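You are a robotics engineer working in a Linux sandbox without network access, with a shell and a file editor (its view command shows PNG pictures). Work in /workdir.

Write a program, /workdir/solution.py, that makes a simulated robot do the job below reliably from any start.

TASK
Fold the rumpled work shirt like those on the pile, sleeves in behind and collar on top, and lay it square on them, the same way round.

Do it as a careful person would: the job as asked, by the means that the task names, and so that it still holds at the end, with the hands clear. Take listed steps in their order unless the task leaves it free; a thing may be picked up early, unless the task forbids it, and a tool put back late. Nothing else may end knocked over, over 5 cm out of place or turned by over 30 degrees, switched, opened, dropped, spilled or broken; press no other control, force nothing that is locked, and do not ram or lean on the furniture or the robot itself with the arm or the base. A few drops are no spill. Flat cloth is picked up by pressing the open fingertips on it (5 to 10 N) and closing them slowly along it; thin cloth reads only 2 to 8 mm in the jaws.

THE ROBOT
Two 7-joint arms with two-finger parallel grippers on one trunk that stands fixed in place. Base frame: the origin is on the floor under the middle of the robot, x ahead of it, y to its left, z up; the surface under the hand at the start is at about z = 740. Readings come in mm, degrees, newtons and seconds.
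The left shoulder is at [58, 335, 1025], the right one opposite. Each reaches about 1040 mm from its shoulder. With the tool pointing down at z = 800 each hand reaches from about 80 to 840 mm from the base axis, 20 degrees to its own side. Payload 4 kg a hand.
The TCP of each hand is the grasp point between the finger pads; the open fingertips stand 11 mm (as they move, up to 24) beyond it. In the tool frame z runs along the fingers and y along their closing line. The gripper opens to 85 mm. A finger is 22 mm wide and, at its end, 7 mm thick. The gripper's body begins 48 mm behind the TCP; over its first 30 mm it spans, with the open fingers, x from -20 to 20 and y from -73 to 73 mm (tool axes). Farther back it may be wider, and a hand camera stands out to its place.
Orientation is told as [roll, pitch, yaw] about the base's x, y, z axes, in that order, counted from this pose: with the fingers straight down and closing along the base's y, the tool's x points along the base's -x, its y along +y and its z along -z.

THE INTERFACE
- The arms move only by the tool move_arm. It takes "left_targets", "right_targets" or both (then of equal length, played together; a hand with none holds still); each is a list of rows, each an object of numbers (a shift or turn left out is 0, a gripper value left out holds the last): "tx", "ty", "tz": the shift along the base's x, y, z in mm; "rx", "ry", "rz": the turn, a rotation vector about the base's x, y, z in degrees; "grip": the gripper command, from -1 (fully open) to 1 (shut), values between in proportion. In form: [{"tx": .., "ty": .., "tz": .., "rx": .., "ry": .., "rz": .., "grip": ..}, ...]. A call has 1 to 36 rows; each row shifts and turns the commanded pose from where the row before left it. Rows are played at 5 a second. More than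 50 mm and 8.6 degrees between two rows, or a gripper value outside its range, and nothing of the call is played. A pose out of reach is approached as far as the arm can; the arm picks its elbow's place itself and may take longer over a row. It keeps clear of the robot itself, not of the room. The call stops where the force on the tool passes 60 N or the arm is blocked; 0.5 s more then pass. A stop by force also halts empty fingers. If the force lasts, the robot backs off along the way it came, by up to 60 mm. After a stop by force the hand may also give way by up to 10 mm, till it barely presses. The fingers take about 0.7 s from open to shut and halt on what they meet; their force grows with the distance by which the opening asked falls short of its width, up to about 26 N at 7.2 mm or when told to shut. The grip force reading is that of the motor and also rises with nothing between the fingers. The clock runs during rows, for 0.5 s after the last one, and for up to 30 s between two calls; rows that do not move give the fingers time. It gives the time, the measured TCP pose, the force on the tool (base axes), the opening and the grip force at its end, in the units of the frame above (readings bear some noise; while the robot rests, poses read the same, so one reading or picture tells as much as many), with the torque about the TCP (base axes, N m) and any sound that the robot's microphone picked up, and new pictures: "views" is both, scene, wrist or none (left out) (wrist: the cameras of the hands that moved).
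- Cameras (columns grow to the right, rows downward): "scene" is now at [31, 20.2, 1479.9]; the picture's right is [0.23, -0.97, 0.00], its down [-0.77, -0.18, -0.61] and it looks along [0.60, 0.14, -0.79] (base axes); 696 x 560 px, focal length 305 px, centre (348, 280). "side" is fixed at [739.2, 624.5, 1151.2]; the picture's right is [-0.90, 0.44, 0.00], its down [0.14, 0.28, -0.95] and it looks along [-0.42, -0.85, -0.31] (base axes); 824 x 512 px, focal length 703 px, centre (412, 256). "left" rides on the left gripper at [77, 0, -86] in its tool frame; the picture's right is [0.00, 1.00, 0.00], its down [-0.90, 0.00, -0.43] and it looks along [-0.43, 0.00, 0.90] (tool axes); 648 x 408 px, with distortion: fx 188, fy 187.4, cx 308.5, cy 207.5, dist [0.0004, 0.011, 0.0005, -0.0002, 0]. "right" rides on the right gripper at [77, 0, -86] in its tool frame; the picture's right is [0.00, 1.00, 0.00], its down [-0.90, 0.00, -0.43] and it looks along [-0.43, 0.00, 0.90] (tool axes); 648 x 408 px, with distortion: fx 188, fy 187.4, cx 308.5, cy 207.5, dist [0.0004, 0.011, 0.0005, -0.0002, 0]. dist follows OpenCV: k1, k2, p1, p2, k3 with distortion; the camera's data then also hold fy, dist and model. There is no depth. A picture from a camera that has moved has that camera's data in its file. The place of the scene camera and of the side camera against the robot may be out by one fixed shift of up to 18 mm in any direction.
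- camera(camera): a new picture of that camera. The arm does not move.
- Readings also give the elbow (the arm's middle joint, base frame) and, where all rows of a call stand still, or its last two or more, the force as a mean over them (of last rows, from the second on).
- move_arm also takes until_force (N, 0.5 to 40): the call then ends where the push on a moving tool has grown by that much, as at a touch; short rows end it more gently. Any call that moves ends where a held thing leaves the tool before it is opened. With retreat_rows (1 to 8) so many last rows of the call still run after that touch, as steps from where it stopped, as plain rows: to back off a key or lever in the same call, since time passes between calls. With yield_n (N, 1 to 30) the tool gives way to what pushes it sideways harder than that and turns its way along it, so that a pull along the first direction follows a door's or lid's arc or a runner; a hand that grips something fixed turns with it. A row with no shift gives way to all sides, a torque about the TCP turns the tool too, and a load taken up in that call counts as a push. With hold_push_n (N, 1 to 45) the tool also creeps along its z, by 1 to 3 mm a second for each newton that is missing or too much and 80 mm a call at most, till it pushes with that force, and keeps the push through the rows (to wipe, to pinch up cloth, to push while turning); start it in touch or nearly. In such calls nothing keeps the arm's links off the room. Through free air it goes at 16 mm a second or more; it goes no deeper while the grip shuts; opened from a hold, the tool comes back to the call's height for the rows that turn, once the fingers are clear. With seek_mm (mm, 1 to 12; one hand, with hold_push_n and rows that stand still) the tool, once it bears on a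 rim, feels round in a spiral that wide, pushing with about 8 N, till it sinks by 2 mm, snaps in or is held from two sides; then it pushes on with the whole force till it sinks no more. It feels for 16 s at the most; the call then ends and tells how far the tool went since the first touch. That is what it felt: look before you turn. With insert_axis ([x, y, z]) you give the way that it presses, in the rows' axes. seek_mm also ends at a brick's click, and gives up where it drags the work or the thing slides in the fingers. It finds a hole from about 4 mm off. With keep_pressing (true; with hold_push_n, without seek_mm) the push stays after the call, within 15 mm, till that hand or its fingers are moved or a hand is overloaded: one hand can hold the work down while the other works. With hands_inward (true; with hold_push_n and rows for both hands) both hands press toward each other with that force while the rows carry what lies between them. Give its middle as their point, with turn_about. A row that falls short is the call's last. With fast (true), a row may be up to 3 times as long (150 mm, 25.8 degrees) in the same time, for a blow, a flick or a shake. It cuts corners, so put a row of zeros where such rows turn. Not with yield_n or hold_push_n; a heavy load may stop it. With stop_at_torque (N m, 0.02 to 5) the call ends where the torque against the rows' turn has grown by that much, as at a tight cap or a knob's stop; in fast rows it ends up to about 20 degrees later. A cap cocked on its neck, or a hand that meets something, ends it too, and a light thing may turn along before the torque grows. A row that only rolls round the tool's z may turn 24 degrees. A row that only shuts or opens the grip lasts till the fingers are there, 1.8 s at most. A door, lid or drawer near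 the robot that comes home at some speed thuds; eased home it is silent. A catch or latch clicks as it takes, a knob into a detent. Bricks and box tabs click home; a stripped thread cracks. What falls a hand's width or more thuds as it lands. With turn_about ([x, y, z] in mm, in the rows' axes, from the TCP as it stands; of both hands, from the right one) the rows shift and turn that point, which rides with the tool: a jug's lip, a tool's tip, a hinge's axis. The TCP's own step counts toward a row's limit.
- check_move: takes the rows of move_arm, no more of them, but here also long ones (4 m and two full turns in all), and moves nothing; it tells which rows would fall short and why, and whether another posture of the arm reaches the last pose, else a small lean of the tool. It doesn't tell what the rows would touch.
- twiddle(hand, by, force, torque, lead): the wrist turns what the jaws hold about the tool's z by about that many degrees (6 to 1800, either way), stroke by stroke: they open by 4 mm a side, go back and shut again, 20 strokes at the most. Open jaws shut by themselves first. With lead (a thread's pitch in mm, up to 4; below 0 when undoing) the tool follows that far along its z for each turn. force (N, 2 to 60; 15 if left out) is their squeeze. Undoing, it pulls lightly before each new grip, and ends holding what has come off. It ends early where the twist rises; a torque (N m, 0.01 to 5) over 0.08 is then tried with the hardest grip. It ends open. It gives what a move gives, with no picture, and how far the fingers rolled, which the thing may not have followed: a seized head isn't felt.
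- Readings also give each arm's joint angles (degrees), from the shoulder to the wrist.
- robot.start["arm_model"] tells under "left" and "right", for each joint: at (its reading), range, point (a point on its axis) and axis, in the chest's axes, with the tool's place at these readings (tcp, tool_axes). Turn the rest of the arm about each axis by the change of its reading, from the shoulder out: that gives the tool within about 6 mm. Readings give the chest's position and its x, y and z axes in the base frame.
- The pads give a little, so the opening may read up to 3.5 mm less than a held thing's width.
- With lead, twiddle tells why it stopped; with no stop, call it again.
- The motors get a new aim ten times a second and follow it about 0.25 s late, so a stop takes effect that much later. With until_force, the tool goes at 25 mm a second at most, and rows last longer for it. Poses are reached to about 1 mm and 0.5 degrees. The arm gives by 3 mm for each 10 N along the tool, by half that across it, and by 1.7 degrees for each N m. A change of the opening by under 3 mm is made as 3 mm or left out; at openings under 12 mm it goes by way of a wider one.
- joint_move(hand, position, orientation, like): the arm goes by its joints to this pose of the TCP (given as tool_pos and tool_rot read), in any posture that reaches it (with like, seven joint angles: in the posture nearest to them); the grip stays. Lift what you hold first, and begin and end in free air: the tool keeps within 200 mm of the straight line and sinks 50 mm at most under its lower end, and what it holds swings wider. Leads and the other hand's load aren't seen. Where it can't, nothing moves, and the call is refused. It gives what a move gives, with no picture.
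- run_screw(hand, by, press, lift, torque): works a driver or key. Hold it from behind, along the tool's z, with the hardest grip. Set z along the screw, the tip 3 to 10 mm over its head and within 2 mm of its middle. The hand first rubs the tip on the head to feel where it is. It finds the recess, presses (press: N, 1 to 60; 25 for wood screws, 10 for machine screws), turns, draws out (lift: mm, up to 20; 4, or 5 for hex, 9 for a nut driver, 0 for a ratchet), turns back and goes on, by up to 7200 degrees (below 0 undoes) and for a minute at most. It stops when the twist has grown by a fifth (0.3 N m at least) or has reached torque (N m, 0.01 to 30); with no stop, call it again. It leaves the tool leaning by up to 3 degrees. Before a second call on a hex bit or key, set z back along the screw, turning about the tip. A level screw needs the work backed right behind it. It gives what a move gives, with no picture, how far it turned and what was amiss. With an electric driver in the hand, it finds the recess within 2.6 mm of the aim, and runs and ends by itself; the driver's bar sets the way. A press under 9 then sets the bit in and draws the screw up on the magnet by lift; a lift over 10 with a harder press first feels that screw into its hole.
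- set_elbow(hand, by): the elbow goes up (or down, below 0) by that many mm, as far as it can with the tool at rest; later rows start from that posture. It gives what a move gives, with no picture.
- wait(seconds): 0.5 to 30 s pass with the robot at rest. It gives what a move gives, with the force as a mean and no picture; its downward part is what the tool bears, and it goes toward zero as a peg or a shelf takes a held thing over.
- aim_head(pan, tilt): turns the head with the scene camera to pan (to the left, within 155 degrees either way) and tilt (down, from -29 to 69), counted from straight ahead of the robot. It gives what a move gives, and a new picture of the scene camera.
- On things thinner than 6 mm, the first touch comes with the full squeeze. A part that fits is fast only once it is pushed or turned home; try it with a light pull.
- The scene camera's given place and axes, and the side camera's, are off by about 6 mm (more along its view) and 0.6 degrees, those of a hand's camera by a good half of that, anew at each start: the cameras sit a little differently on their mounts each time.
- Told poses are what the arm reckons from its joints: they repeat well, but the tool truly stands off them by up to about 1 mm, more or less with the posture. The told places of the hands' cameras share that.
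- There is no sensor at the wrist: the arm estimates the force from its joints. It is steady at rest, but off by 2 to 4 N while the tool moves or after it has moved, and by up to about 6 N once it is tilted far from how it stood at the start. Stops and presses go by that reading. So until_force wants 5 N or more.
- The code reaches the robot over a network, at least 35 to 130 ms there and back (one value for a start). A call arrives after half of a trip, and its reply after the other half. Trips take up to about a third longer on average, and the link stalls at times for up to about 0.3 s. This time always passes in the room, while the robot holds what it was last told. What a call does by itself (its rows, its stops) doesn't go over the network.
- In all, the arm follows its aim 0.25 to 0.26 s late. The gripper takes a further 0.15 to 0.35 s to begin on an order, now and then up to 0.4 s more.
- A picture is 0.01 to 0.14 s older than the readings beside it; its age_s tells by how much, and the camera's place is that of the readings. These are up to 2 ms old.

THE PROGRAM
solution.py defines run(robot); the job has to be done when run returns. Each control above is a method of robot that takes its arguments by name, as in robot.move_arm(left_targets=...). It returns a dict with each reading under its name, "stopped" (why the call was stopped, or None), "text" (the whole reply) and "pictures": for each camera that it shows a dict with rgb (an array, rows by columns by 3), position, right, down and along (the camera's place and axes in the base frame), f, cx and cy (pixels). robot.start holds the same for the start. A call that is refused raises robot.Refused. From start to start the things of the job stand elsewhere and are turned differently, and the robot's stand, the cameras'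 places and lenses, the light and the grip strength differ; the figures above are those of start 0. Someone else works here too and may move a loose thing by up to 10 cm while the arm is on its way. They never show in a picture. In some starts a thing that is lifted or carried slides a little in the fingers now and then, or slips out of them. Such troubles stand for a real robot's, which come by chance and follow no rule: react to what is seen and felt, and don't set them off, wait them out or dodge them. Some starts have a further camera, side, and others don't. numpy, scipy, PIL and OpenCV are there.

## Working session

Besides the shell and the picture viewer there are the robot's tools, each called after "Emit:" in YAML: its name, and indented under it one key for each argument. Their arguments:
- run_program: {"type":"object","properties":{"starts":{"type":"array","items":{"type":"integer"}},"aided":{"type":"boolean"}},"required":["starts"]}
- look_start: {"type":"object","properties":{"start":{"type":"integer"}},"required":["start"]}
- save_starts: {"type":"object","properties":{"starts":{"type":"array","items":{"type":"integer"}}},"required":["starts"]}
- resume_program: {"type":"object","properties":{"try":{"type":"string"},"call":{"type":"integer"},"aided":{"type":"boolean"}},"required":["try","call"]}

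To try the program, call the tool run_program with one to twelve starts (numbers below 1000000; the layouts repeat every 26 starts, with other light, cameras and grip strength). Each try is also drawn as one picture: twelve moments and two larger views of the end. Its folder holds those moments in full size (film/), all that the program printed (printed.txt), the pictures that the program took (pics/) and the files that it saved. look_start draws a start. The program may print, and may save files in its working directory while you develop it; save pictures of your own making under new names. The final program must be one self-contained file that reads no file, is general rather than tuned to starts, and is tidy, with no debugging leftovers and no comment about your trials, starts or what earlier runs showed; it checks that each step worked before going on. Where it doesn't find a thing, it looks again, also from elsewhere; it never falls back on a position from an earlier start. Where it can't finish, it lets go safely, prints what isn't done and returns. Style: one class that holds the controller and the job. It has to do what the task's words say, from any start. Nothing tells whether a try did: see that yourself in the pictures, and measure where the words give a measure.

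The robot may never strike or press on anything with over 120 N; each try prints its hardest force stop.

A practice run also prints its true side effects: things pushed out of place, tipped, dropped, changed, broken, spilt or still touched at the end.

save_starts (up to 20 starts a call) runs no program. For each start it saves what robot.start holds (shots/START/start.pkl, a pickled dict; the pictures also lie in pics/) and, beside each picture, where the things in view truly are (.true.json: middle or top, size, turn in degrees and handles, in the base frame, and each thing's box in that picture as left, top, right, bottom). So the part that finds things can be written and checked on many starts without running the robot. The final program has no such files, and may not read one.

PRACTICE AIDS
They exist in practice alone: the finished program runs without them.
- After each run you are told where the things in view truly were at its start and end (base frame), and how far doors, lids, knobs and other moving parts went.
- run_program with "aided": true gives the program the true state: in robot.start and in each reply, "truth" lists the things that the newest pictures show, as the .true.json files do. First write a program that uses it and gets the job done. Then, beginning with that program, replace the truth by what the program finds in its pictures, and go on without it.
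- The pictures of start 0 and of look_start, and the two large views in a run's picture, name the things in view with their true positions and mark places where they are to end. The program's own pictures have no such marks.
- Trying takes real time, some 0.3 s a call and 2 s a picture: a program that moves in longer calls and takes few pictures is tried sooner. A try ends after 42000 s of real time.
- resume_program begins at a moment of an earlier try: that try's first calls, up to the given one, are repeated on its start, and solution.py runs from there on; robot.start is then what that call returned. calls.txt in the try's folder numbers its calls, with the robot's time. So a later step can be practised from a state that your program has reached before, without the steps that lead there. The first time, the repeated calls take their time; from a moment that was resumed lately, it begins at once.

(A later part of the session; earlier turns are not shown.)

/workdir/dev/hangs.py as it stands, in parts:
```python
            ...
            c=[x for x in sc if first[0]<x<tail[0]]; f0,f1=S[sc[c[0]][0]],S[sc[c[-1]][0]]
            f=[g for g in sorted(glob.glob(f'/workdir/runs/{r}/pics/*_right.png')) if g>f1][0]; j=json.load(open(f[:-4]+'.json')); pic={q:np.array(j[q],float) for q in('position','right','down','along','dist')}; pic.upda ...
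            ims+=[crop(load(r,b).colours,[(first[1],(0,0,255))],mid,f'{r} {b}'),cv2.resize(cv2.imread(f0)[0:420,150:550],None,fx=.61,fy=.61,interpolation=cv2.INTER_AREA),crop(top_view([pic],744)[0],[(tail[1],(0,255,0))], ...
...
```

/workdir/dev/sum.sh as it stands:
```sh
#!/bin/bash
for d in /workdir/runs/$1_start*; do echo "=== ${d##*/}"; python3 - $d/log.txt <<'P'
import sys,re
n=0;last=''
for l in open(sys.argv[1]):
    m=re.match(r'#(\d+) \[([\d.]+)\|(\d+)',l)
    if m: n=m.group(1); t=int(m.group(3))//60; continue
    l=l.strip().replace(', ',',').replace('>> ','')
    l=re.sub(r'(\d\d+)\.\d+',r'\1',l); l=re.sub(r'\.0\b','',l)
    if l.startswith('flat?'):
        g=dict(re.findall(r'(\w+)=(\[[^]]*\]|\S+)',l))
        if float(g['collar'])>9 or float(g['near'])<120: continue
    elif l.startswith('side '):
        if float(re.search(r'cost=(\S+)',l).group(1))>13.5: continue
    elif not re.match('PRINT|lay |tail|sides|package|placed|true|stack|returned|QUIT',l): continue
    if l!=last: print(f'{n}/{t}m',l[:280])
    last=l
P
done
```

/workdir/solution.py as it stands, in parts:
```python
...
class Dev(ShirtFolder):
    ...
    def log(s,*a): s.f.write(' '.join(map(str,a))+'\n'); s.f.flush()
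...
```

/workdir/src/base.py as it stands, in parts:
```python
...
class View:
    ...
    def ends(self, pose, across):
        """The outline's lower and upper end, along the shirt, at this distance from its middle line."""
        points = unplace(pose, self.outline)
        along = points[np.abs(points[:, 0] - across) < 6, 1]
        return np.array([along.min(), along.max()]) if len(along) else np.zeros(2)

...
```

View /workdir/view/h.png

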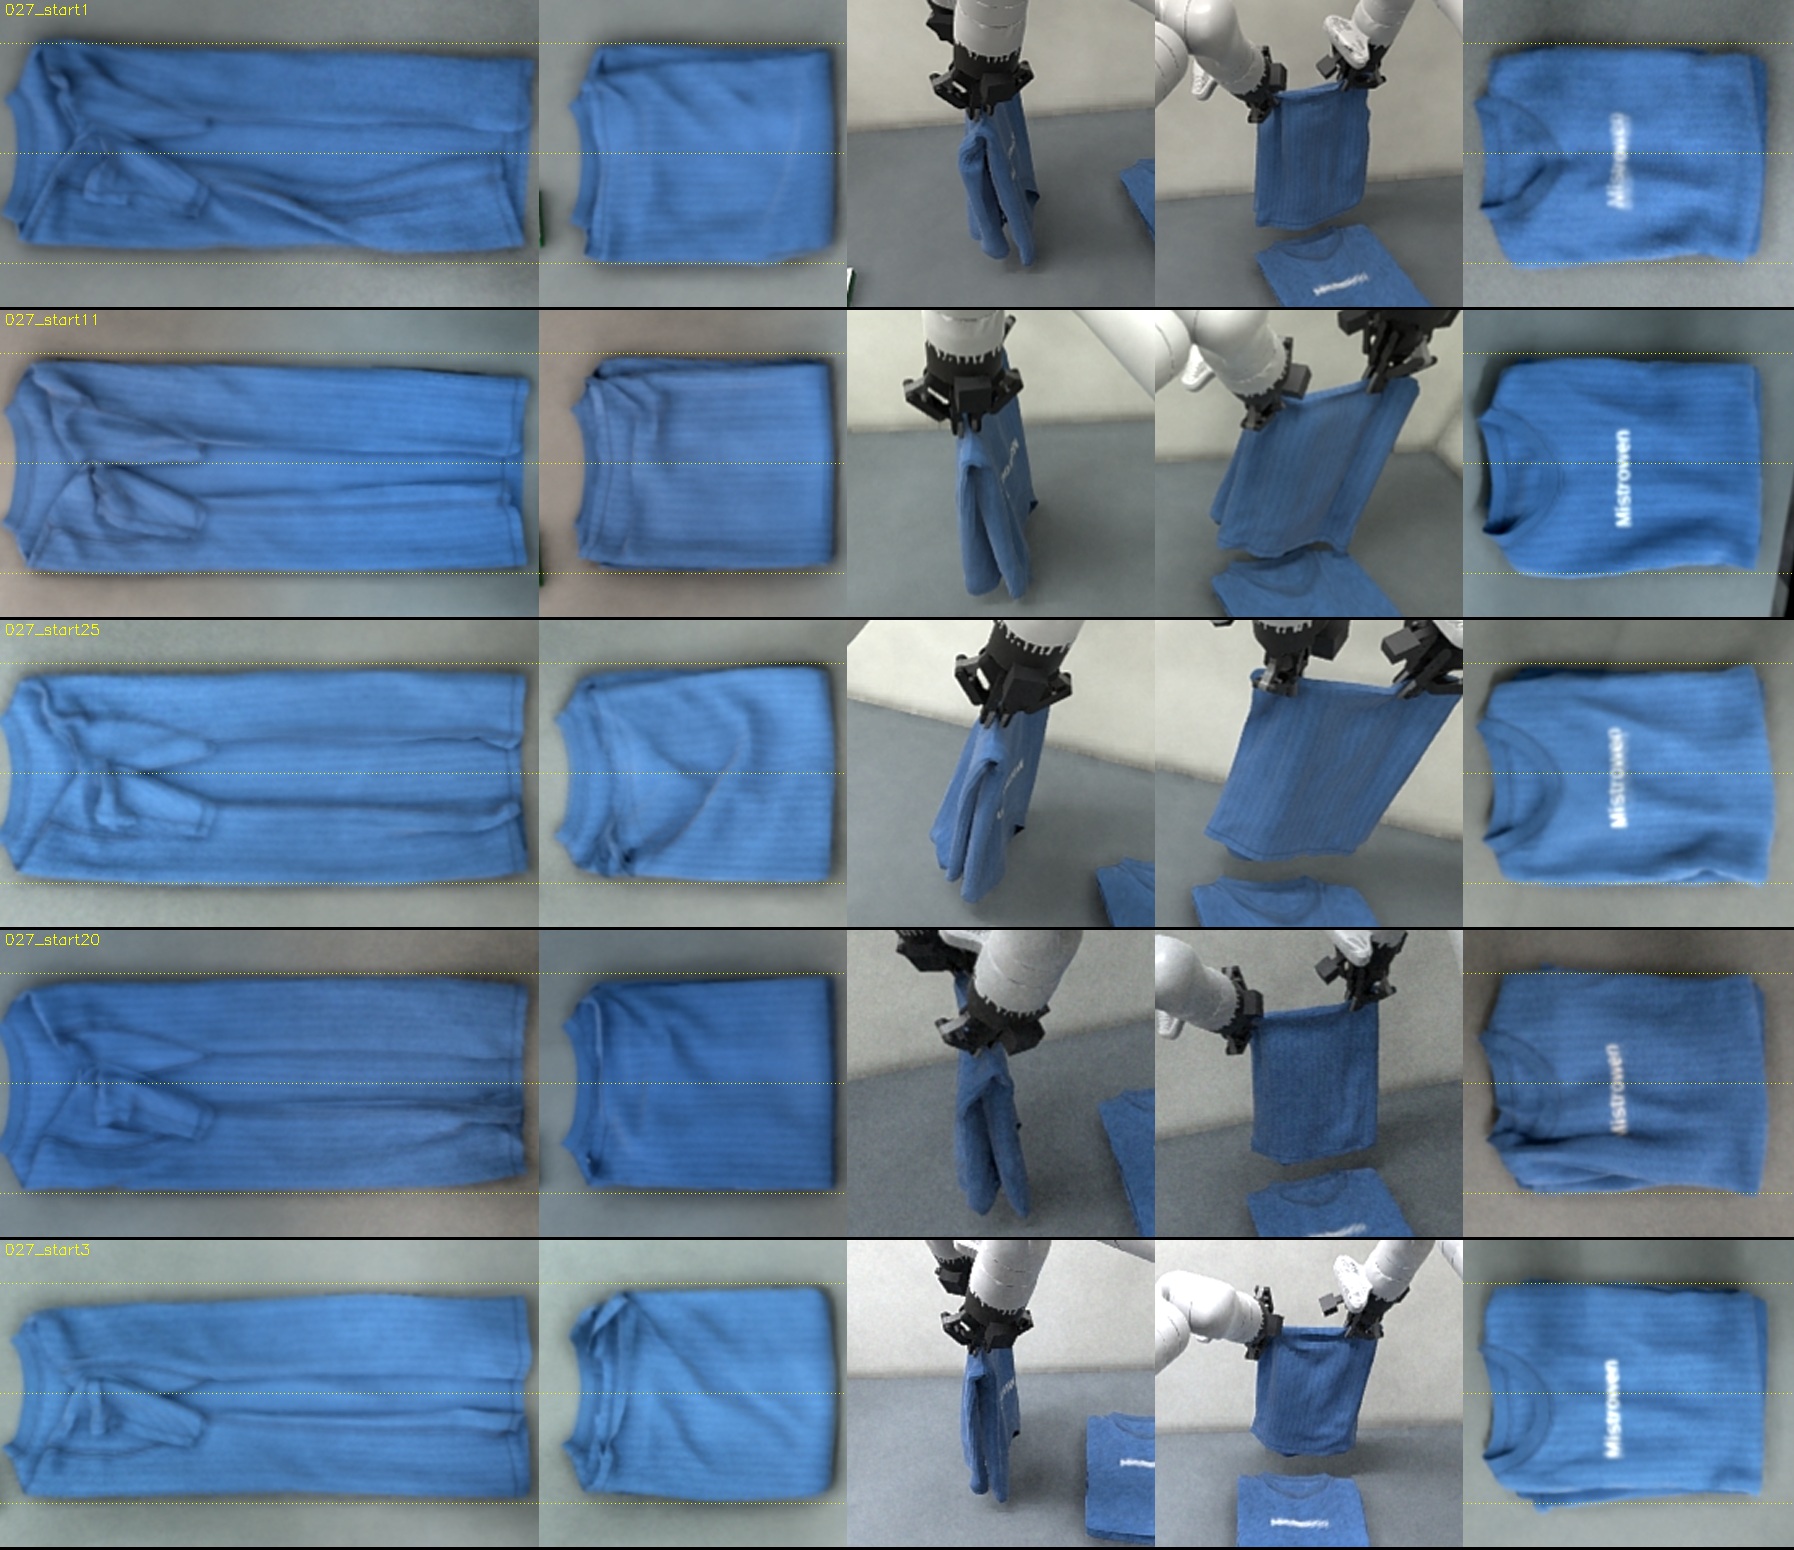

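```bash
cd /workdir; grep -n -A40 ">> stack" runs/027_start8/log.txt | cut -c1-330 | head -60; dev/sum.sh 027 | cut -c1-260 | head -120
```

```text
142:   >> stack pose=[582.5, 5.9, 90.7] held=[[83.8, 34.7], [-66.4, 36.0]] hang=296.1
143-#100 [248.6|3102] stack<fold_and_stack(14) L[664, 101, 1092] w8.0 t9 F1 j3,7:-17,-5 R[514, 97, 1090] w7.0 t17 F3 j3,7:6,-20 
144-#101 [253.8|3292] stack<fold_and_stack(23) L[669, -377, 1110] w7.7 t56 F12 j3,7:-3,-104 R[718, -510, 1108] w7.7 t16 F10 j3,7:0,109 
145-#102 [257.3|3440] stack<fold_and_stack(15) L[373, -495, 805] w7.7 t32 F12 j3,7:-2,-124 R[424, -632, 801] w7.7 t0 F9 j3,7:-1,132 
146-#103 [260.3|3568] release<stack(5) L[379, -499, 810] w40.3 t33 F1 j3,7:-1,-126 R[420, -630, 803] w40.3 t0 F1 j3,7:-2,133  left hand out of reach, approached as far as the arm can: row 1 (row 1: the arm is stretched; short by 0.0 mm and 3.0 degrees)
147-PRINT Attempt 1 did not work out: the left hand fell short.
148-#104 [261.4|3604] let_go<start_over(1) L[379, -499, 810] w49.9 t33 F2 j3,7:-1,-126 R[421, -630, 803] w40.3 t0 F0 j3,7:-2,133 
149-#105 [262.6|3642] let_go<start_over(3) L[355, -464, 1004] w50.6 t36 F3 j3,7:-1,-123 R[421, -630, 802] w40.3 t0 F1 j3,7:-2,133 
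150-#106 [263.8|3683] let_go<start_over(1) L[355, -465, 1001] w49.9 t36 F2 j3,7:-1,-123 R[420, -630, 803] w50.6 t0 F1 j3,7:-2,133 
151-#107 [265.0|3724] let_go<start_over(3) L[355, -465, 1001] w50.6 t36 F3 j3,7:-1,-123 R[404, -618, 1000] w50.6 t1 F0 j3,7:-1,129 
152-#108 [271.7|3744] home<let_go(0) L[480, 290, 1078] w50.6 t0 F1 j3,7:-2,-5 R[404, -618, 1000] w50.6 t1 F1 j3,7:-1,129 
153-#109 [279.1|3757] home<let_go(0) L[480, 290, 1078] w50.6 t0 F2 j3,7:-2,-5 R[480, -290, 1078] w50.6 t0 F2 j3,7:4,-4 
154-#110 [280.8|3761] scan<clear_pile(2) L[369, 229, 1075] w85.1 t0 F0 j3,7:-7,-18 R[369, -192, 1075] w85.1 t0 F1 j3,7:-2,-23 
155-#111 [283.3|3767] scan<clear_pile(3) L[646, 228, 1076] w85.1 t1 F1 j3,7:-3,-10 R[648, -192, 1075] w85.1 t1 F1 j3,7:4,-11 
156-#112 [285.7|3773] scan<view_pile(4) L[646, 228, 1076] w85.1 t1 F2 j3,7:-3,-10 R[648, -520, 1075] w85.1 t3 F1 j3,7:5,19 
157-#113 [288.2|3778] scan<view_pile(3) L[646, 228, 1076] w85.1 t1 F2 j3,7:-3,-10 R[369, -525, 1075] w85.1 t0 F1 j3,7:6,33 
158-   >> pile pose=[522.3, -522.7, 21.7] true=[[519.0, -520.0, 769.0, 22.0], [523.0, -532.0, 749.0, 20.0]]
159-     T [[619, -445, 786], [675, -540, 790], [587, -541, 803], [539, -424, 803]] neck [667, -472, 781] 0.26 845.0
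160-   >> true corners=[[156.6, 134.1], [-134.7, 136.4], [-113.9, -135.2], [122.2, -170.1]] centre=[4.2, -13.6] neck=[10.9, 155.2] own=[[-32.1, 120.8], [77.0, 137.1], [44.9, 55.2], [-81.5, 54.5]] top=66.0
161-#114 [291.4|3784] approach<pinch(6) L[646, 228, 1076] w85.1 t1 F1 j3,7:-3,-10 R[367, -525, 1076] w56.3 t0 F1 j3,7:84,-59 
162-#115 [293.1|3788] raise_elbows<approach(0) L[646, 228, 1076] w85.1 t1 F1 j3,7:-3,-10 R[367, -526, 1075] w56.3 t0 F1 j3,7:59,-71  right hand out of reach, approached as far as the arm can: row 1
163-#116 [295.1|3791] approach<pinch(3) L[646, 228, 1076] w85.1 t1 F1 j3,7:-3,-10 R[319, -465, 950] w56.3 t7 F1 j3,7:52,-92 
164-#117 [299.9|3931] pinch<clear_pile(10) L[646, 228, 1076] w85.1 t1 F3 j3,7:-3,-10 R[341, -472, 900] w7.0 t8 F1 j3,7:46,-75 
165-#118 [302.2|4017] park<put_down(4) L[441, 348, 1075] w85.1 t0 F2 j3,7:-2,2 R[341, -472, 900] w7.0 t8 F1 j3,7:46,-75 
166-#119 [305.7|4125] put_down<clear_pile(14) L[441, 348, 1075] w85.1 t0 F1 j3,7:-2,2 R[468, 19, 1480] w6.1 t51 F1 j3,7:10,-38 
167-#120 [308.9|4214] put_down<clear_pile(13) L[441, 348, 1075] w85.1 t0 F1 j3,7:-2,2 R[468, 68, 811] w5.8 t0 F3 j3,7:11,-37 
168-#121 [311.4|4291] release<put_down(5) L[441, 348, 1075] w85.1 t0 F2 j3,7:-2,2 R[468, 77, 900] w70.7 t0 F2 j3,7:12,-38 
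169-#122 [313.6|4318] scan<clear_pile(4) L[368, 229, 1075] w85.1 t0 F1 j3,7:-11,-19 R[370, -190, 1074] w85.1 t0 F1 j3,7:16,-22 
170-#123 [316.1|4323] scan<clear_pile(3) L[646, 228, 1076] w85.1 t1 F2 j3,7:-7,-11 R[647, -193, 1077] w85.1 t2 F1 j3,7:20,-7 
171-#124 [317.0|4324] raise_elbows<scan(0) L[646, 228, 1076] w85.1 t1 F1 j3,7:-7,-11 R[646, -193, 1076] w85.1 t2 F1 j3,7:20,-7  right hand out of reach, approached as far as the arm can: row 1
172-#125 [319.3|4329] scan<view_pile(4) L[646, 228, 1076] w85.1 t1 F2 j3,7:-7,-11 R[649, -521, 1075] w85.1 t3 F1 j3,7:21,23 
173-#126 [321.2|4333] scan<view_pile(3) L[646, 228, 1076] w85.1 t1 F1 j3,7:-7,-11 R[367, -523, 1076] w85.1 t0 F1 j3,7:23,35 
174-   >> pile pose=[522.3, -522.7, 21.7] true=[[519.0, -520.0, 769.0, 22.0], [523.0, -532.0, 749.0, 20.0]]
175-#127 [322.9|4337] scan<view_pile(1) L[646, 228, 1076] w85.1 t1 F1 j3,7:-7,-11 R[368, -525, 1074] w85.1 t0 F0 j3,7:23,36 
176-#128 [324.6|4341] scan<view_pile(3) L[646, 228, 1076] w85.1 t1 F0 j3,7:-7,-11 R[647, -523, 1076] w85.1 t2 F1 j3,7:21,23 
177-#129 [325.5|4342] raise_elbows<scan(0) L[646, 228, 1076] w85.1 t1 F0 j3,7:-7,-11 R[648, -523, 1076] w85.1 t2 F1 j3,7:21,23  right hand out of reach, approached as far as the arm can: row 1
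178-   >> pile pose=[522.2, -523.1, 21.8] true=[[519.0, -520.0, 769.0, 22.0], [523.0, -532.0, 749.0, 20.0]]
179-#130 [327.4|4346] approach<slide_pile(4) L[646, 228, 1076] w85.1 t1 F0 j3,7:-7,-11 R[649, -522, 1076] w52.5 t2 F1 j3,7:32,-42 
180-#131 [328.9|4349] raise_elbows<approach(0) L[646, 228, 1076] w85.1 t1 F0 j3,7:-7,-11 R[648, -523, 1075] w52.5 t2 F1 j3,7:30,-42  right hand out of reach, approached as far as the arm can: row 1
181-#132 [331.4|4354] approach<slide_pile(5) L[646, 228, 1076] w85.1 t1 F1 j3,7:-7,-11 R[495, -298, 844] w52.5 t15 F0 j3,7:35,-74 
182-#133 [332.5|4356] raise_elbows<approach(0) L[646, 228, 1076] w85.1 t1 F1 j3,7:-7,-11 R[496, -298, 845] w52.5 t15 F0 j3,7:27,-80  right hand out of reach, approached as far as the arm can: row 1
=== 027_start1
40/13m tail y=-150 tail=[598,-37] half=333
45/21m flat? pose=[1048,-171,134] collar=1.7 length=622 skew=3.9 hem=0.978 near=246 far=-179 up=0 creases=0.008 excess=[99,-239]
45/21m side sign=-1 pose=[1056,-184,136] cost=7.2 expected=1 up=0
50/22m lay held=[[-254,556],[-228,30]] span=550 fold=0 back=[171,165]
55/27m flat? pose=[616,-331,94] collar=1.8 length=653 skew=1 hem=4.7 near=237 far=238 up=1 creases=0 excess=[132,102]
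72/32m lay held=[[-246,559],[-233,24]] span=562 fold=1 back=[171,165]
79/38m flat? pose=[716,-331,97] collar=2.6 length=634 skew=4.2 hem=6.5 near=226 far=92 up=0 creases=0.063 excess=[-4.4,-32]
85/40m lay held=[[-253,559],[-226,35]] span=562 fold=0 back=[166,140]
90/46m flat? pose=[641,-331,93] collar=2.4 length=658 skew=0.16 hem=1.4 near=241 far=230 up=1 creases=0.041 excess=[97,99]
97/47m lay held=[[-262,569],[-229,3.7]] span=572 fold=1 back=[166,140]
105/53m flat? pose=[673,-319,92] collar=1.1 length=656 skew=1.4 hem=5.7 near=225 far=134 up=0 creases=0.038 excess=[6.7,2.8]
115/57m sides held=[[-299,539],[-227,32]] stops=[-45,-77] pose=[673,-319,92] error=[-11,-10] edges=[[-124,124],[-125,129],[-118,132],[-122,136],[-116,145]] neck=[0.6,656]
125/64m package pose=[654,13,90] edges=[[-126,135],[-140,135],[-140,135],[-140,137],[-140,139],[-140,142],[-139,142]] ends=[[3,319],[-1.1,336],[-1.3,324],[0.5,334],[2.4,314]] neck=[-8.4,322]
125/64m PRINT The folded shirt measures 278 by 339 mm.
142/69m stack pose=[654,13,90] held=[[87,34],[-61,32]] hang=293
150/78m true corners=[[126,171],[-144,145],[-134,-148],[118,-155]] centre=[3.4,-2.8] neck=[2.9,186] own=[[-60,122],[86,128],[74,104],[-29,72]] top=49
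150/78m placed edges=[[-139,128],[-129,138],[-137,137],[-141,138],[-146,139]] ends=[[-169,168],[-172,189],[-178,187],[-179,196],[-177,180]] print=[-11,12] slant=-0.933 creases=0.056
150/78m PRINT On the pile it overhangs by 15 mm,and its print is 11 mm out of place.
156/79m true corners=[[126,171],[-144,145],[-134,-148],[118,-155]] centre=[3.4,-2.8] neck=[2.9,186] own=[[-60,122],[86,128],[74,104],[-29,72]] top=49
166/81m true corners=[[126,172],[-145,144],[-133,-149],[119,-155]] centre=[4.7,-2] neck=[2.8,186] own=[[-60,122],[85,130],[74,103],[-29,72]] top=48
166/81m returned pose=[682,-653,12] home=[679,-653,10]
168/81m PRINT The shirt lies folded on the pile.
=== 027_start11
41/13m tail y=-104 tail=[465,3] half=336
51/21m lay held=[[-267,508],[-223,13]] span=520 fold=0 back=[171,165]
56/28m side sign=-1 pose=[706,371,250] cost=13 expected=1 up=0
61/29m lay held=[[-278,456],[-228,11]] span=520 fold=0 back=[171,165]
66/34m flat? pose=[625,-261,91] collar=4.7 length=574 skew=8.1 hem=3.2 near=230 far=217 up=1 creases=0.088 excess=[146,88]
66/34m side sign=-1 pose=[605,-310,85] cost=11 expected=0 up=1
70/36m lay held=[[-253,532],[-221,13]] span=528 fold=0 back=[171,165]
75/41m flat? pose=[647,-264,87] collar=1.5 length=641 skew=2 hem=0.892 near=239 far=187 up=0 creases=0.034 excess=[88,55]
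80/43m lay held=[[-257,565],[-228,12]] span=562 fold=0 back=[171,165]
85/49m flat? pose=[623,-278,91] collar=0.984 length=654 skew=1.8 hem=0.15 near=245 far=195 up=1 creases=0.066 excess=[79,69]
90/50m lay held=[[-262,571],[-229,9]] span=569 fold=1 back=[171,165]
96/55m flat? pose=[593,-280,90] collar=1.1 length=660 skew=0.101 hem=2.5 near=236 far=120 up=0 creases=0.035 excess=[-2.1,-8.3]
104/59m sides held=[[-305,527],[-228,19]] stops=[-48,-88] pose=[593,-280,90] error=[3.1,-4.4] edges=[[-133,114],[-136,123],[-137,124],[-137,128],[-138,133]] neck=[-1.7,657]
113/65m package pose=[581,51,88] edges=[[-130,135],[-134,134],[-135,133],[-136,134],[-137,136],[-136,137],[-135,138]] ends=[[0.8,327],[-0.1,334],[-2,320],[2.1,336],[5.2,319]] neck=[-3.7,319]
113/65m PRINT The folded shirt measures 270 by 336 mm.
121/67m stack pose=[581,51,88] held=[[85,34],[-63,33]] hang=291
129/76m true corners=[[128,163],[-138,140],[-128,-151],[134,-151]] centre=[4.6,-2.8] neck=[-4.4,176] own=[[-36,131],[99,132],[48,64],[-21,75]] top=46
129/76m placed edges=[[-134,130],[-129,130],[-140,133],[-145,138],[-143,135]] ends=[[-167,164],[-171,185],[-171,182],[-171,184],[-169,168]] print=[-20,7.2] slant=0.348 creases=0.058
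129/76m PRINT On the pile it overhangs by 10 mm,and its print is 20 mm out of place.
135/77m PRINT The shirt lies folded on the pile.
=== 027_start20
41/17m tail y=-260 tail=[597,-169] half=344
46/24m flat? pose=[1107,-339,138] collar=2.2 length=671 skew=0.012 hem=9.4 near=236 far=-200 up=0 creases=0 excess=[53,-269]
46/24m side sign=-1 pose=[1087,-324,138] cost=9.2 expected=1 up=0
52/26m lay held=[[-246,554],[-226,27]] span=550 fold=0 back=[171,165]
58/30m flat? pose=[629,-442,92] collar=1.5 length=657 skew=1.1 hem=4.1 near=237 far=235 up=1 creases=0 excess=[115,102]
65/32m lay held=[[-255,569],[-228,26]] span=562 fold=1 back=[171,165]
72/38m flat? pose=[652,-430,88] collar=1.2 length=670 skew=0.454 hem=0.683 near=240 far=138 up=0 creases=0.001 excess=[1.4,6.9]
84/43m sides held=[[-323,542],[-229,7.3]] stops=[-27,-71] pose=[652,-430,88] error=[0.858,0.193] edges=[[-125,131],[-133,138],[-134,137],[-136,131],[-135,131]] neck=[-3.3,666]
92/50m package pose=[658,-102,88] edges=[[-135,138],[-136,135],[-135,135],[-135,134],[-132,133],[-133,132],[-130,132]] ends=[[-1.5,326],[-0.8,347],[-1.3,330],[0.1,346],[2.8,324]] neck=[-0.3,329]
92/50m PRINT The folded shirt measures 270 by 347 mm.
114/57m stack pose=[658,-102,88] held=[[100,35],[-80,33]] hang=302
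123/67m true corners=[[143,159],[-139,124],[-125,-165],[133,-159]] centre=[4.4,-11] neck=[-8,171] own=[[-37,115],[120,110],[51,94],[-36,64]] top=50
123/67m placed edges=[[-142,141],[-130,136],[-135,143],[-140,146],[-140,149]] ends=[[-172,157],[-177,181],[-178,174],[-175,183],[-175,169]] print=[-6.8,15] slant=4 creases=0.073
123/67m PRINT On the pile it overhangs by 14 mm,and its print is 11 mm out of place.
129/67m true corners=[[143,159],[-139,124],[-125,-165],[133,-159]] centre=[4.4,-11] neck=[-8,171] own=[[-37,115],[120,110],[51,94],[-36,64]] top=50
139/70m true corners=[[-138,123],[-135,-156],[133,-160],[144,158]] centre=[4.6,-11] neck=[-7,171] own=[[-36,116],[122,110],[53,94],[-35,65]] top=50
139/70m returned pose=[609,-738,-3.2] home=[615,-735,-5.2]
141/70m PRINT The shirt lies folded on the pile.
=== 027_start25
44/15m tail y=156 tail=[549,286] half=325
49/22m flat? pose=[994,171,136] collar=2.2 length=603 skew=5.5 hem=2.6 near=253 far=-188 up=0 creases=0 excess=[94,-236]
49/22m side sign=-1 pose=[1006,136,136] cost=7.5 expected=1 up=0
53/24m lay held=[[-250,558],[-216,36]] span=550 fold=0 back=[171,165]
58/29m flat? pose=[602,-24,93] collar=1.3 length=649 skew=3.7 hem=3.7 near=225 far=237 up=1 creases=0.006 excess=[117,105]
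62/30m lay held=[[-253,556],[-227,23]] span=562 fold=1 back=[171,165]
69/36m flat? pose=[593,-19,88] collar=0.976 length=666 skew=0.697 hem=0.662 near=234 far=135 up=0 creases=0.002 excess=[-1.1,3.9]
79/40m sides held=[[-317,547],[-229,12]] stops=[-35,-74] pose=[593,-19,88] error=[5.4,5.7] edges=[[-132,131],[-141,135],[-142,134],[-141,128],[-135,130]] neck=[-5.4,665]
87/48m package pose=[597,31,86] edges=[[-139,139],[-139,139],[-137,137],[-137,135],[-135,135],[-132,134],[-130,132]] ends=[[2.5,335],[0.5,357],[-1.5,339],[0.6,357],[6.8,333]] neck=[-4.9,339]
87/48m PRINT The folded shirt measures 273 by 357 mm.
95/51m stack pose=[597,31,86] held=[[85,31],[-63,32]] hang=312
103/62m true corners=[[122,166],[-125,160],[-131,-172],[134,-161]] centre=[-3,-18] neck=[-4.8,172] own=[[-47,103],[63,116],[47,81],[-24,51]] top=55
103/62m placed edges=[[-139,141],[-143,132],[-141,132],[-144,136],[-139,139]] ends=[[-180,170],[-187,184],[-186,176],[-176,190],[-175,175]] print=[-8.5,14] slant=1.1 creases=0.068
103/62m PRINT On the pile it overhangs by 13 mm,and its print is 11 mm out of place.
109/62m PRINT The shirt lies folded on the pile.
=== 027_start3
41/13m tail y=-102 tail=[572,72] half=302
47/19m flat? pose=[528,-5.1,51] collar=6 length=530 skew=19 hem=3 near=167 far=169 up=0 creases=0.053 excess=[-41,196]
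47/19m side sign=1 pose=[940,388,230] cost=13 expected=0 up=0
61/28m tail y=-102 tail=[665,-69] half=360
66/32m side sign=-1 pose=[1002,-65,152] cost=11 expected=1 up=0
70/34m lay held=[[-343,458],[-226,9.7]] span=520 fold=0 back=[171,165]
76/42m side sign=-1 pose=[774,360,249] cost=13 expected=1 up=0
80/45m lay held=[[-305,472],[-228,19]] span=520 fold=0 back=[171,165]
85/51m flat? pose=[717,-264,89] collar=1.4 length=625 skew=5.5 hem=1.3 near=226 far=234 up=1 creases=0.026 excess=[126,99]
90/52m lay held=[[-231,532],[-228,14]] span=562 fold=1 back=[171,165]
97/58m flat? pose=[703,-263,87] collar=1.5 length=650 skew=2.9 hem=0.956 near=235 far=124 up=0 creases=0.03 excess=[-14,-3.2]
106/62m sides held=[[-328,527],[-228,12]] stops=[-38,-83] pose=[703,-263,87] error=[-12,-5.3] edges=[[-131,124],[-131,127],[-126,124],[-129,118],[-131,113]] neck=[-3.8,650]
116/71m package pose=[713,6.4,87] edges=[[-133,137],[-135,135],[-136,135],[-138,134],[-136,134],[-130,132],[-128,132]] ends=[[2.4,328],[0.2,346],[-2.7,326],[0.8,339],[4.6,318]] neck=[2.4,326]
116/71m PRINT The folded shirt measures 271 by 347 mm.
136/74m stack pose=[713,6.4,87] held=[[87,31],[-67,32]] hang=302
144/83m true corners=[[-120,159],[-127,-165],[134,-157],[136,169]] centre=[5.7,-6.4] neck=[-1.4,175] own=[[-60,115],[122,140],[60,96],[-64,68]] top=41
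144/83m placed edges=[[-128,133],[-129,139],[-135,144],[-142,143],[-151,149]] ends=[[-172,172],[-174,187],[-177,176],[-179,187],[-177,186]] print=[-21,20] slant=1.2 creases=0.036
144/83m PRINT On the pile it overhangs by 12 mm,and its print is 21 mm out of place.
151/84m true corners=[[-120,159],[-127,-165],[134,-157],[136,169]] centre=[5.7,-6.4] neck=[-1.4,175] own=[[-60,115],[122,140],[60,96],[-64,68]] top=41
161/87m true corners=[[-120,158],[-127,-165],[136,-156],[135,170]] centre=[5.9,-6.2] neck=[-2.4,175] own=[[-61,114],[121,141],[60,97],[-64,68]] top=40
161/87m returned pose=[688,-652,-8.1] home=[699,-652,-8.8]
163/87m PRINT The shirt lies folded on the pile.
=== 027_start8
43/15m tail y=-152 tail=[518,-43] half=335
48/22m flat? pose=[956,-179,136] collar=5 length=624 skew=8.9 hem=4 near=234 far=-188 up=0 creases=0.008 excess=[83,-252]
48/22m side sign=-1 pose=[956,-181,137] cost=8.6 expected=1 up=0
51/24m lay held=[[-251,558],[-228,34]] span=550 fold=0 back=[171,165]
56/28m flat? pose=[585,-326,90] collar=1.3 length=655 skew=2.1 hem=2.8 near=237 far=235 up=1 creases=0.001 excess=[112,100]
60/29m lay held=[[-254,561],[-228,20]] span=562 fold=1 back=[171,165]
66/35m flat? pose=[586,-331,89] collar=1.1 length=666 skew=1.4 hem=0.797 near=242 far=133 up=0 creases=0 excess=[0.99,0.63]
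73/39m sides held=[[-311,528],[-229,6.8]] stops=[-39,-77] pose=[586,-331,89] error=[2.9,-11] edges=[[-118,125],[-124,131],[-128,133],[-135,128],[-143,130]] neck=[-7.2,662]
82/45m package pose=[582,5.9,90] edges=[[-134,135],[-133,134],[-135,134],[-134,135],[-138,136],[-137,136],[-139,137]] ends=[[3.5,317],[1,341],[-2,320],[1,337],[0.5,324]] neck=[0,321]
82/45m PRINT The folded shirt measures 270 by 341 mm.
99/49m stack pose=[582,5.9,90] held=[[83,34],[-66,36]] hang=296
103/59m PRINT Attempt 1 did not work out: the left hand fell short.
113/62m true corners=[[156,134],[-134,136],[-113,-135],[122,-170]] centre=[4.2,-13] neck=[10,155] own=[[-32,120],[77,137],[44,55],[-81,54]] top=66
139/73m returned pose=[538,-708,21] home=[537,-710,19]
155/85m tail y=-152 tail=[515,147] half=240
158/90m QUIT
```

View /workdir/runs/027_start25/film.png

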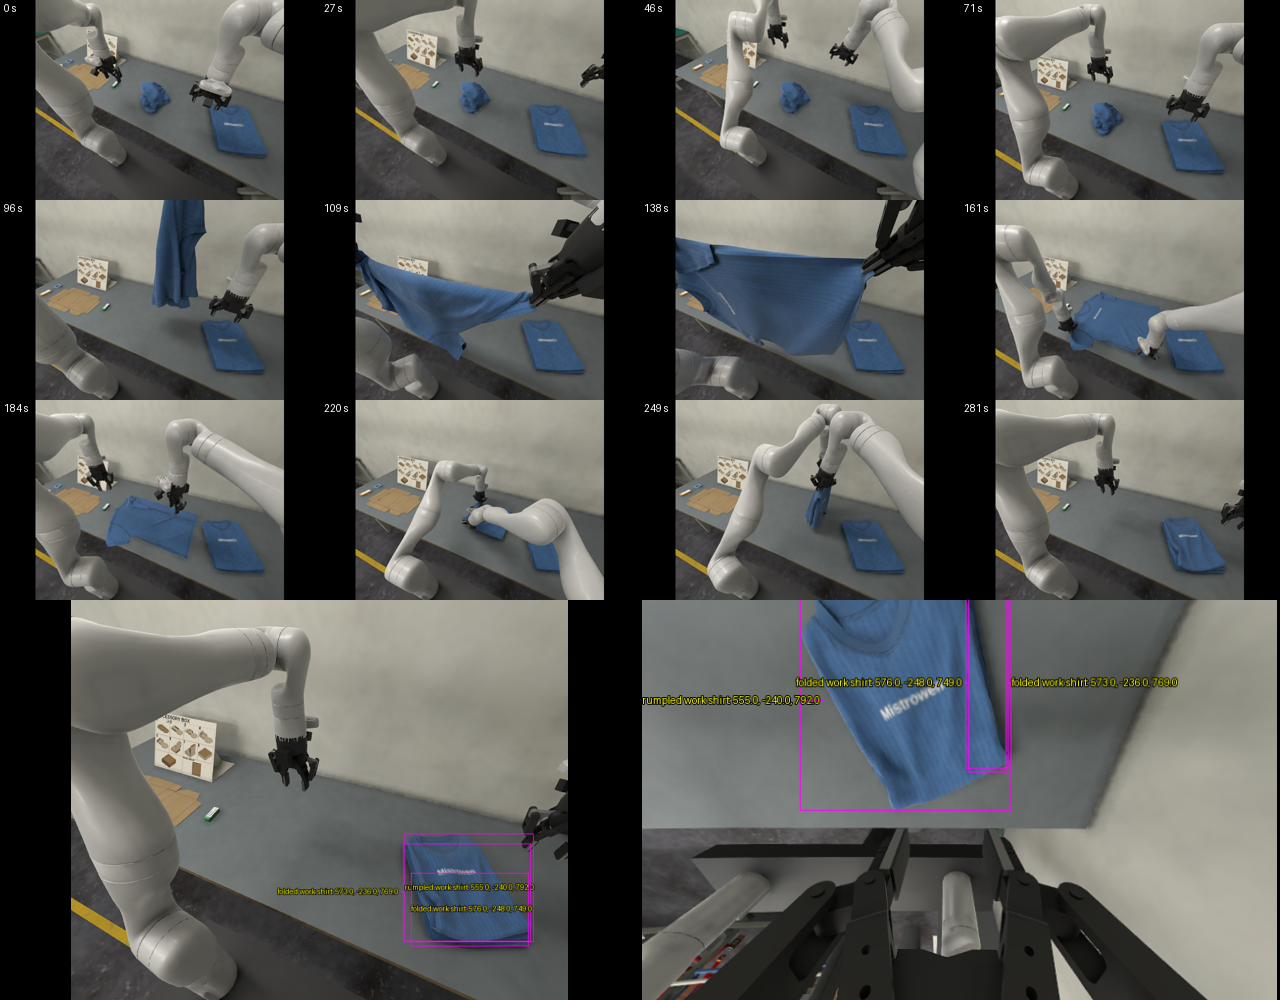

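```bash
cd /workdir; ls runs/027_start25/film runs/027_start11/film; ls runs/027_start25/pics | tail -8; for s in 1 11 25 20 3; do grep -A5 ">> stack" runs/027_start$s/log.txt | cut -c1-260; done
```

```text
runs/027_start11/film:
00_0s.png
01_29s.png
02_61s.png
03_81s.png
04_103s.png
05_128s.png
06_161s.png
07_191s.png
08_229s.png
09_260s.png
10_316s.png
11_348s.png

runs/027_start25/film:
00_0s.png
01_27s.png
02_46s.png
03_71s.png
04_96s.png
05_109s.png
06_138s.png
07_161s.png
08_184s.png
09_220s.png
10_249s.png
11_281s.png
119_scene.json
119_scene.png
120_scene.json
120_scene.png
123_right.json
123_right.png
124_right.json
124_right.png
   >> stack pose=[654.1, 13.3, 90.0] held=[[87.6, 34.3], [-61.8, 32.6]] hang=293.7
#143 [350.2|4272] stack<fold_and_stack(14) L[740, 105, 1087] w7.7 t19 F3 j3,7:-6,0 R[591, 104, 1089] w7.2 t24 F1 j3,7:-2,-19 
#144 [355.6|4441] stack<fold_and_stack(24) L[826, -162, 1106] w7.2 t51 F6 j3,7:7,-99 R[858, -301, 1109] w6.7 t33 F4 j3,7:-16,114 
#145 [359.3|4590] stack<fold_and_stack(15) L[519, -230, 803] w7.2 t4 F5 j3,7:8,-118 R[550, -377, 802] w7.2 t0 F6 j3,7:-16,113 
#146 [362.6|4707] release<stack(5) L[481, -236, 891] w40.0 t4 F0 j3,7:7,-119 R[513, -387, 889] w39.7 t0 F2 j3,7:-19,115 
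#147 [365.6|4715] park<view_pile(8) L[440, 274, 1075] w40.0 t0 F1 j3,7:-11,-10 R[514, -387, 889] w39.7 t0 F3 j3,7:-19,115 
   >> stack pose=[581.8, 51.8, 88.4] held=[[85.8, 34.7], [-63.8, 33.1]] hang=291.3
#122 [315.8|4166] stack<fold_and_stack(14) L[668, 142, 1083] w8.1 t7 F4 j3,7:-9,2 R[519, 145, 1087] w7.2 t17 F3 j3,7:23,-20 
#123 [321.1|4325] stack<fold_and_stack(23) L[631, -375, 1105] w8.1 t50 F6 j3,7:2,-101 R[651, -517, 1105] w6.7 t6 F7 j3,7:14,116 
#124 [324.8|4455] stack<fold_and_stack(15) L[321, -424, 804] w8.1 t16 F6 j3,7:3,-121 R[341, -571, 800] w7.2 t0 F5 j3,7:13,147 
#125 [328.3|4585] release<stack(5) L[282, -427, 890] w40.0 t18 F0 j3,7:3,-122 R[306, -580, 890] w40.0 t0 F4 j3,7:15,145 
#126 [330.8|4592] park<view_pile(8) L[439, 74, 1075] w40.0 t0 F2 j3,7:-3,-35 R[307, -580, 890] w40.0 t0 F3 j3,7:15,144 
   >> stack pose=[597.2, 31.2, 86.8] held=[[85.2, 31.8], [-63.6, 32.4]] hang=312.4
#96 [248.7|3215] stack<fold_and_stack(15) L[686, 122, 1109] w8.0 t13 F4 j3,7:-4,4 R[536, 129, 1110] w7.1 t18 F5 j3,7:17,-21 
#97 [254.5|3427] stack<fold_and_stack(26) L[725, -89, 1127] w7.7 t33 F5 j3,7:7,-97 R[776, -223, 1126] w6.8 t24 F5 j3,7:2,118 
#98 [258.3|3586] stack<fold_and_stack(16) L[412, -211, 802] w7.7 t0 F5 j3,7:7,-120 R[465, -350, 800] w6.8 t0 F6 j3,7:2,130 
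#99 [262.1|3725] release<stack(5) L[374, -221, 890] w40.5 t0 F1 j3,7:8,-123 R[430, -365, 887] w39.6 t0 F2 j3,7:1,131 
#100 [265.0|3731] park<view_pile(8) L[440, 321, 1076] w40.5 t0 F1 j3,7:-17,-4 R[431, -365, 887] w39.6 t0 F1 j3,7:1,131 
   >> stack pose=[658.9, -102.8, 88.9] held=[[100.1, 35.7], [-80.7, 33.1]] hang=302.5
#115 [274.0|3584] stack<fold_and_stack(14) L[758, -11, 1095] w7.6 t29 F1 j3,7:-22,-10 R[578, -7, 1099] w7.1 t36 F3 j3,7:6,-9 
#116 [279.0|3761] stack<fold_and_stack(22) L[810, -231, 1113] w7.1 t56 F5 j3,7:-6,-105 R[801, -404, 1117] w7.1 t25 F7 j3,7:-2,113 
#117 [282.9|3907] stack<fold_and_stack(16) L[487, -213, 805] w7.1 t1 F6 j3,7:-7,-120 R[476, -396, 801] w7.6 t0 F6 j3,7:-3,114 
#118 [286.3|3999] release<stack(5) L[449, -208, 893] w40.0 t0 F0 j3,7:-7,-121 R[438, -396, 891] w40.5 t0 F0 j3,7:-4,114 
#119 [289.7|4006] park<view_pile(7) L[441, 240, 1074] w40.0 t0 F2 j3,7:-31,-20 R[438, -396, 891] w40.5 t0 F0 j3,7:-4,114 
   >> stack pose=[713.5, 6.4, 87.4] held=[[87.0, 31.8], [-67.4, 32.7]] hang=302.1
#137 [340.9|4614] stack<fold_and_stack(13) L[804, 97, 1097] w7.2 t30 F3 j3,7:-23,-1 R[649, 101, 1099] w7.2 t33 F3 j3,7:-10,-22 
#138 [345.6|4768] stack<fold_and_stack(21) L[903, -155, 1115] w7.2 t64 F3 j3,7:-6,-97 R[885, -304, 1114] w6.8 t37 F2 j3,7:-20,97 
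#139 [349.4|4907] stack<fold_and_stack(16) L[579, -117, 804] w7.2 t0 F3 j3,7:-8,-107 R[563, -272, 802] w6.8 t0 F5 j3,7:-22,80 
#140 [353.2|5011] release<stack(5) L[541, -110, 890] w40.0 t0 F2 j3,7:-8,-108 R[525, -268, 889] w39.6 t0 F1 j3,7:-26,82 
#141 [355.8|5016] park<view_pile(7) L[440, 343, 1076] w40.0 t0 F0 j3,7:-30,-4 R[525, -268, 889] w39.6 t0 F1 j3,7:-26,82 
```

```bash
cd /workdir; cat > dev/ends.py <<'E'
# ends.py RUN... : last film frame zoomed on the pile, and last right-hand pictures
import sys,glob,cv2,numpy as np,os
rows=[]
for r in sys.argv[1:]:
    f=sorted(glob.glob(f'/workdir/runs/{r}/film/*.png'))[-1]; im=cv2.imread(f)
    b=cv2.GaussianBlur(im.astype(np.float32),(0,0),1.5); m=(np.log((b[...,0]+6)/(b[...,2]+6))>0.45).astype(np.uint8)
    n,l,st,c=cv2.connectedComponentsWithStats(m); k=1+st[1:,4].argmax(); x,y,w,h=st[k,:4]; s=int(max(w,h)*1.15)
    a=cv2.resize(cv2.getRectSubPix(im,(s,s),(x+w/2,y+h/2)),(440,440),interpolation=cv2.INTER_CUBIC); ims=[np.clip(a*1.35,0,255).astype(np.uint8)]
    for f in sorted(glob.glob(f'/workdir/runs/{r}/pics/*_right.png'))[-2:]:
        im=cv2.imread(f)[:260]; b=cv2.GaussianBlur(im.astype(np.float32),(0,0),1.5); m=(np.log((b[...,0]+6)/(b[...,2]+6))>0.45).astype(np.uint8)
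        n,l,st,c=cv2.connectedComponentsWithStats(m)
        if n<2: continue
        k=1+st[1:,4].argmax(); x,y,w,h=st[k,:4]; s=int(max(w,h)*1.1)
        ims.append(cv2.resize(cv2.getRectSubPix(im,(s,s),(x+w/2,y+h/2)),(440,440),interpolation=cv2.INTER_CUBIC))
    cv2.putText(ims[0],r,(4,14),0,.5,(0,255,255),1); rows.append(np.vstack(ims))
H=max(x.shape[0] for x in rows); cv2.imwrite('/workdir/view/h.png',np.hstack([np.pad(x,((0,H-x.shape[0]),(0,3),(0,0))) for x in rows]))
E
python dev/ends.py 027_start1 027_start11 027_start25 027_start20 027_start3; python -c "
import cv2;print(cv2.imread('/workdir/runs/027_start25/film/11_281s.png').shape)"
```

```text
(400, 640, 3)
```

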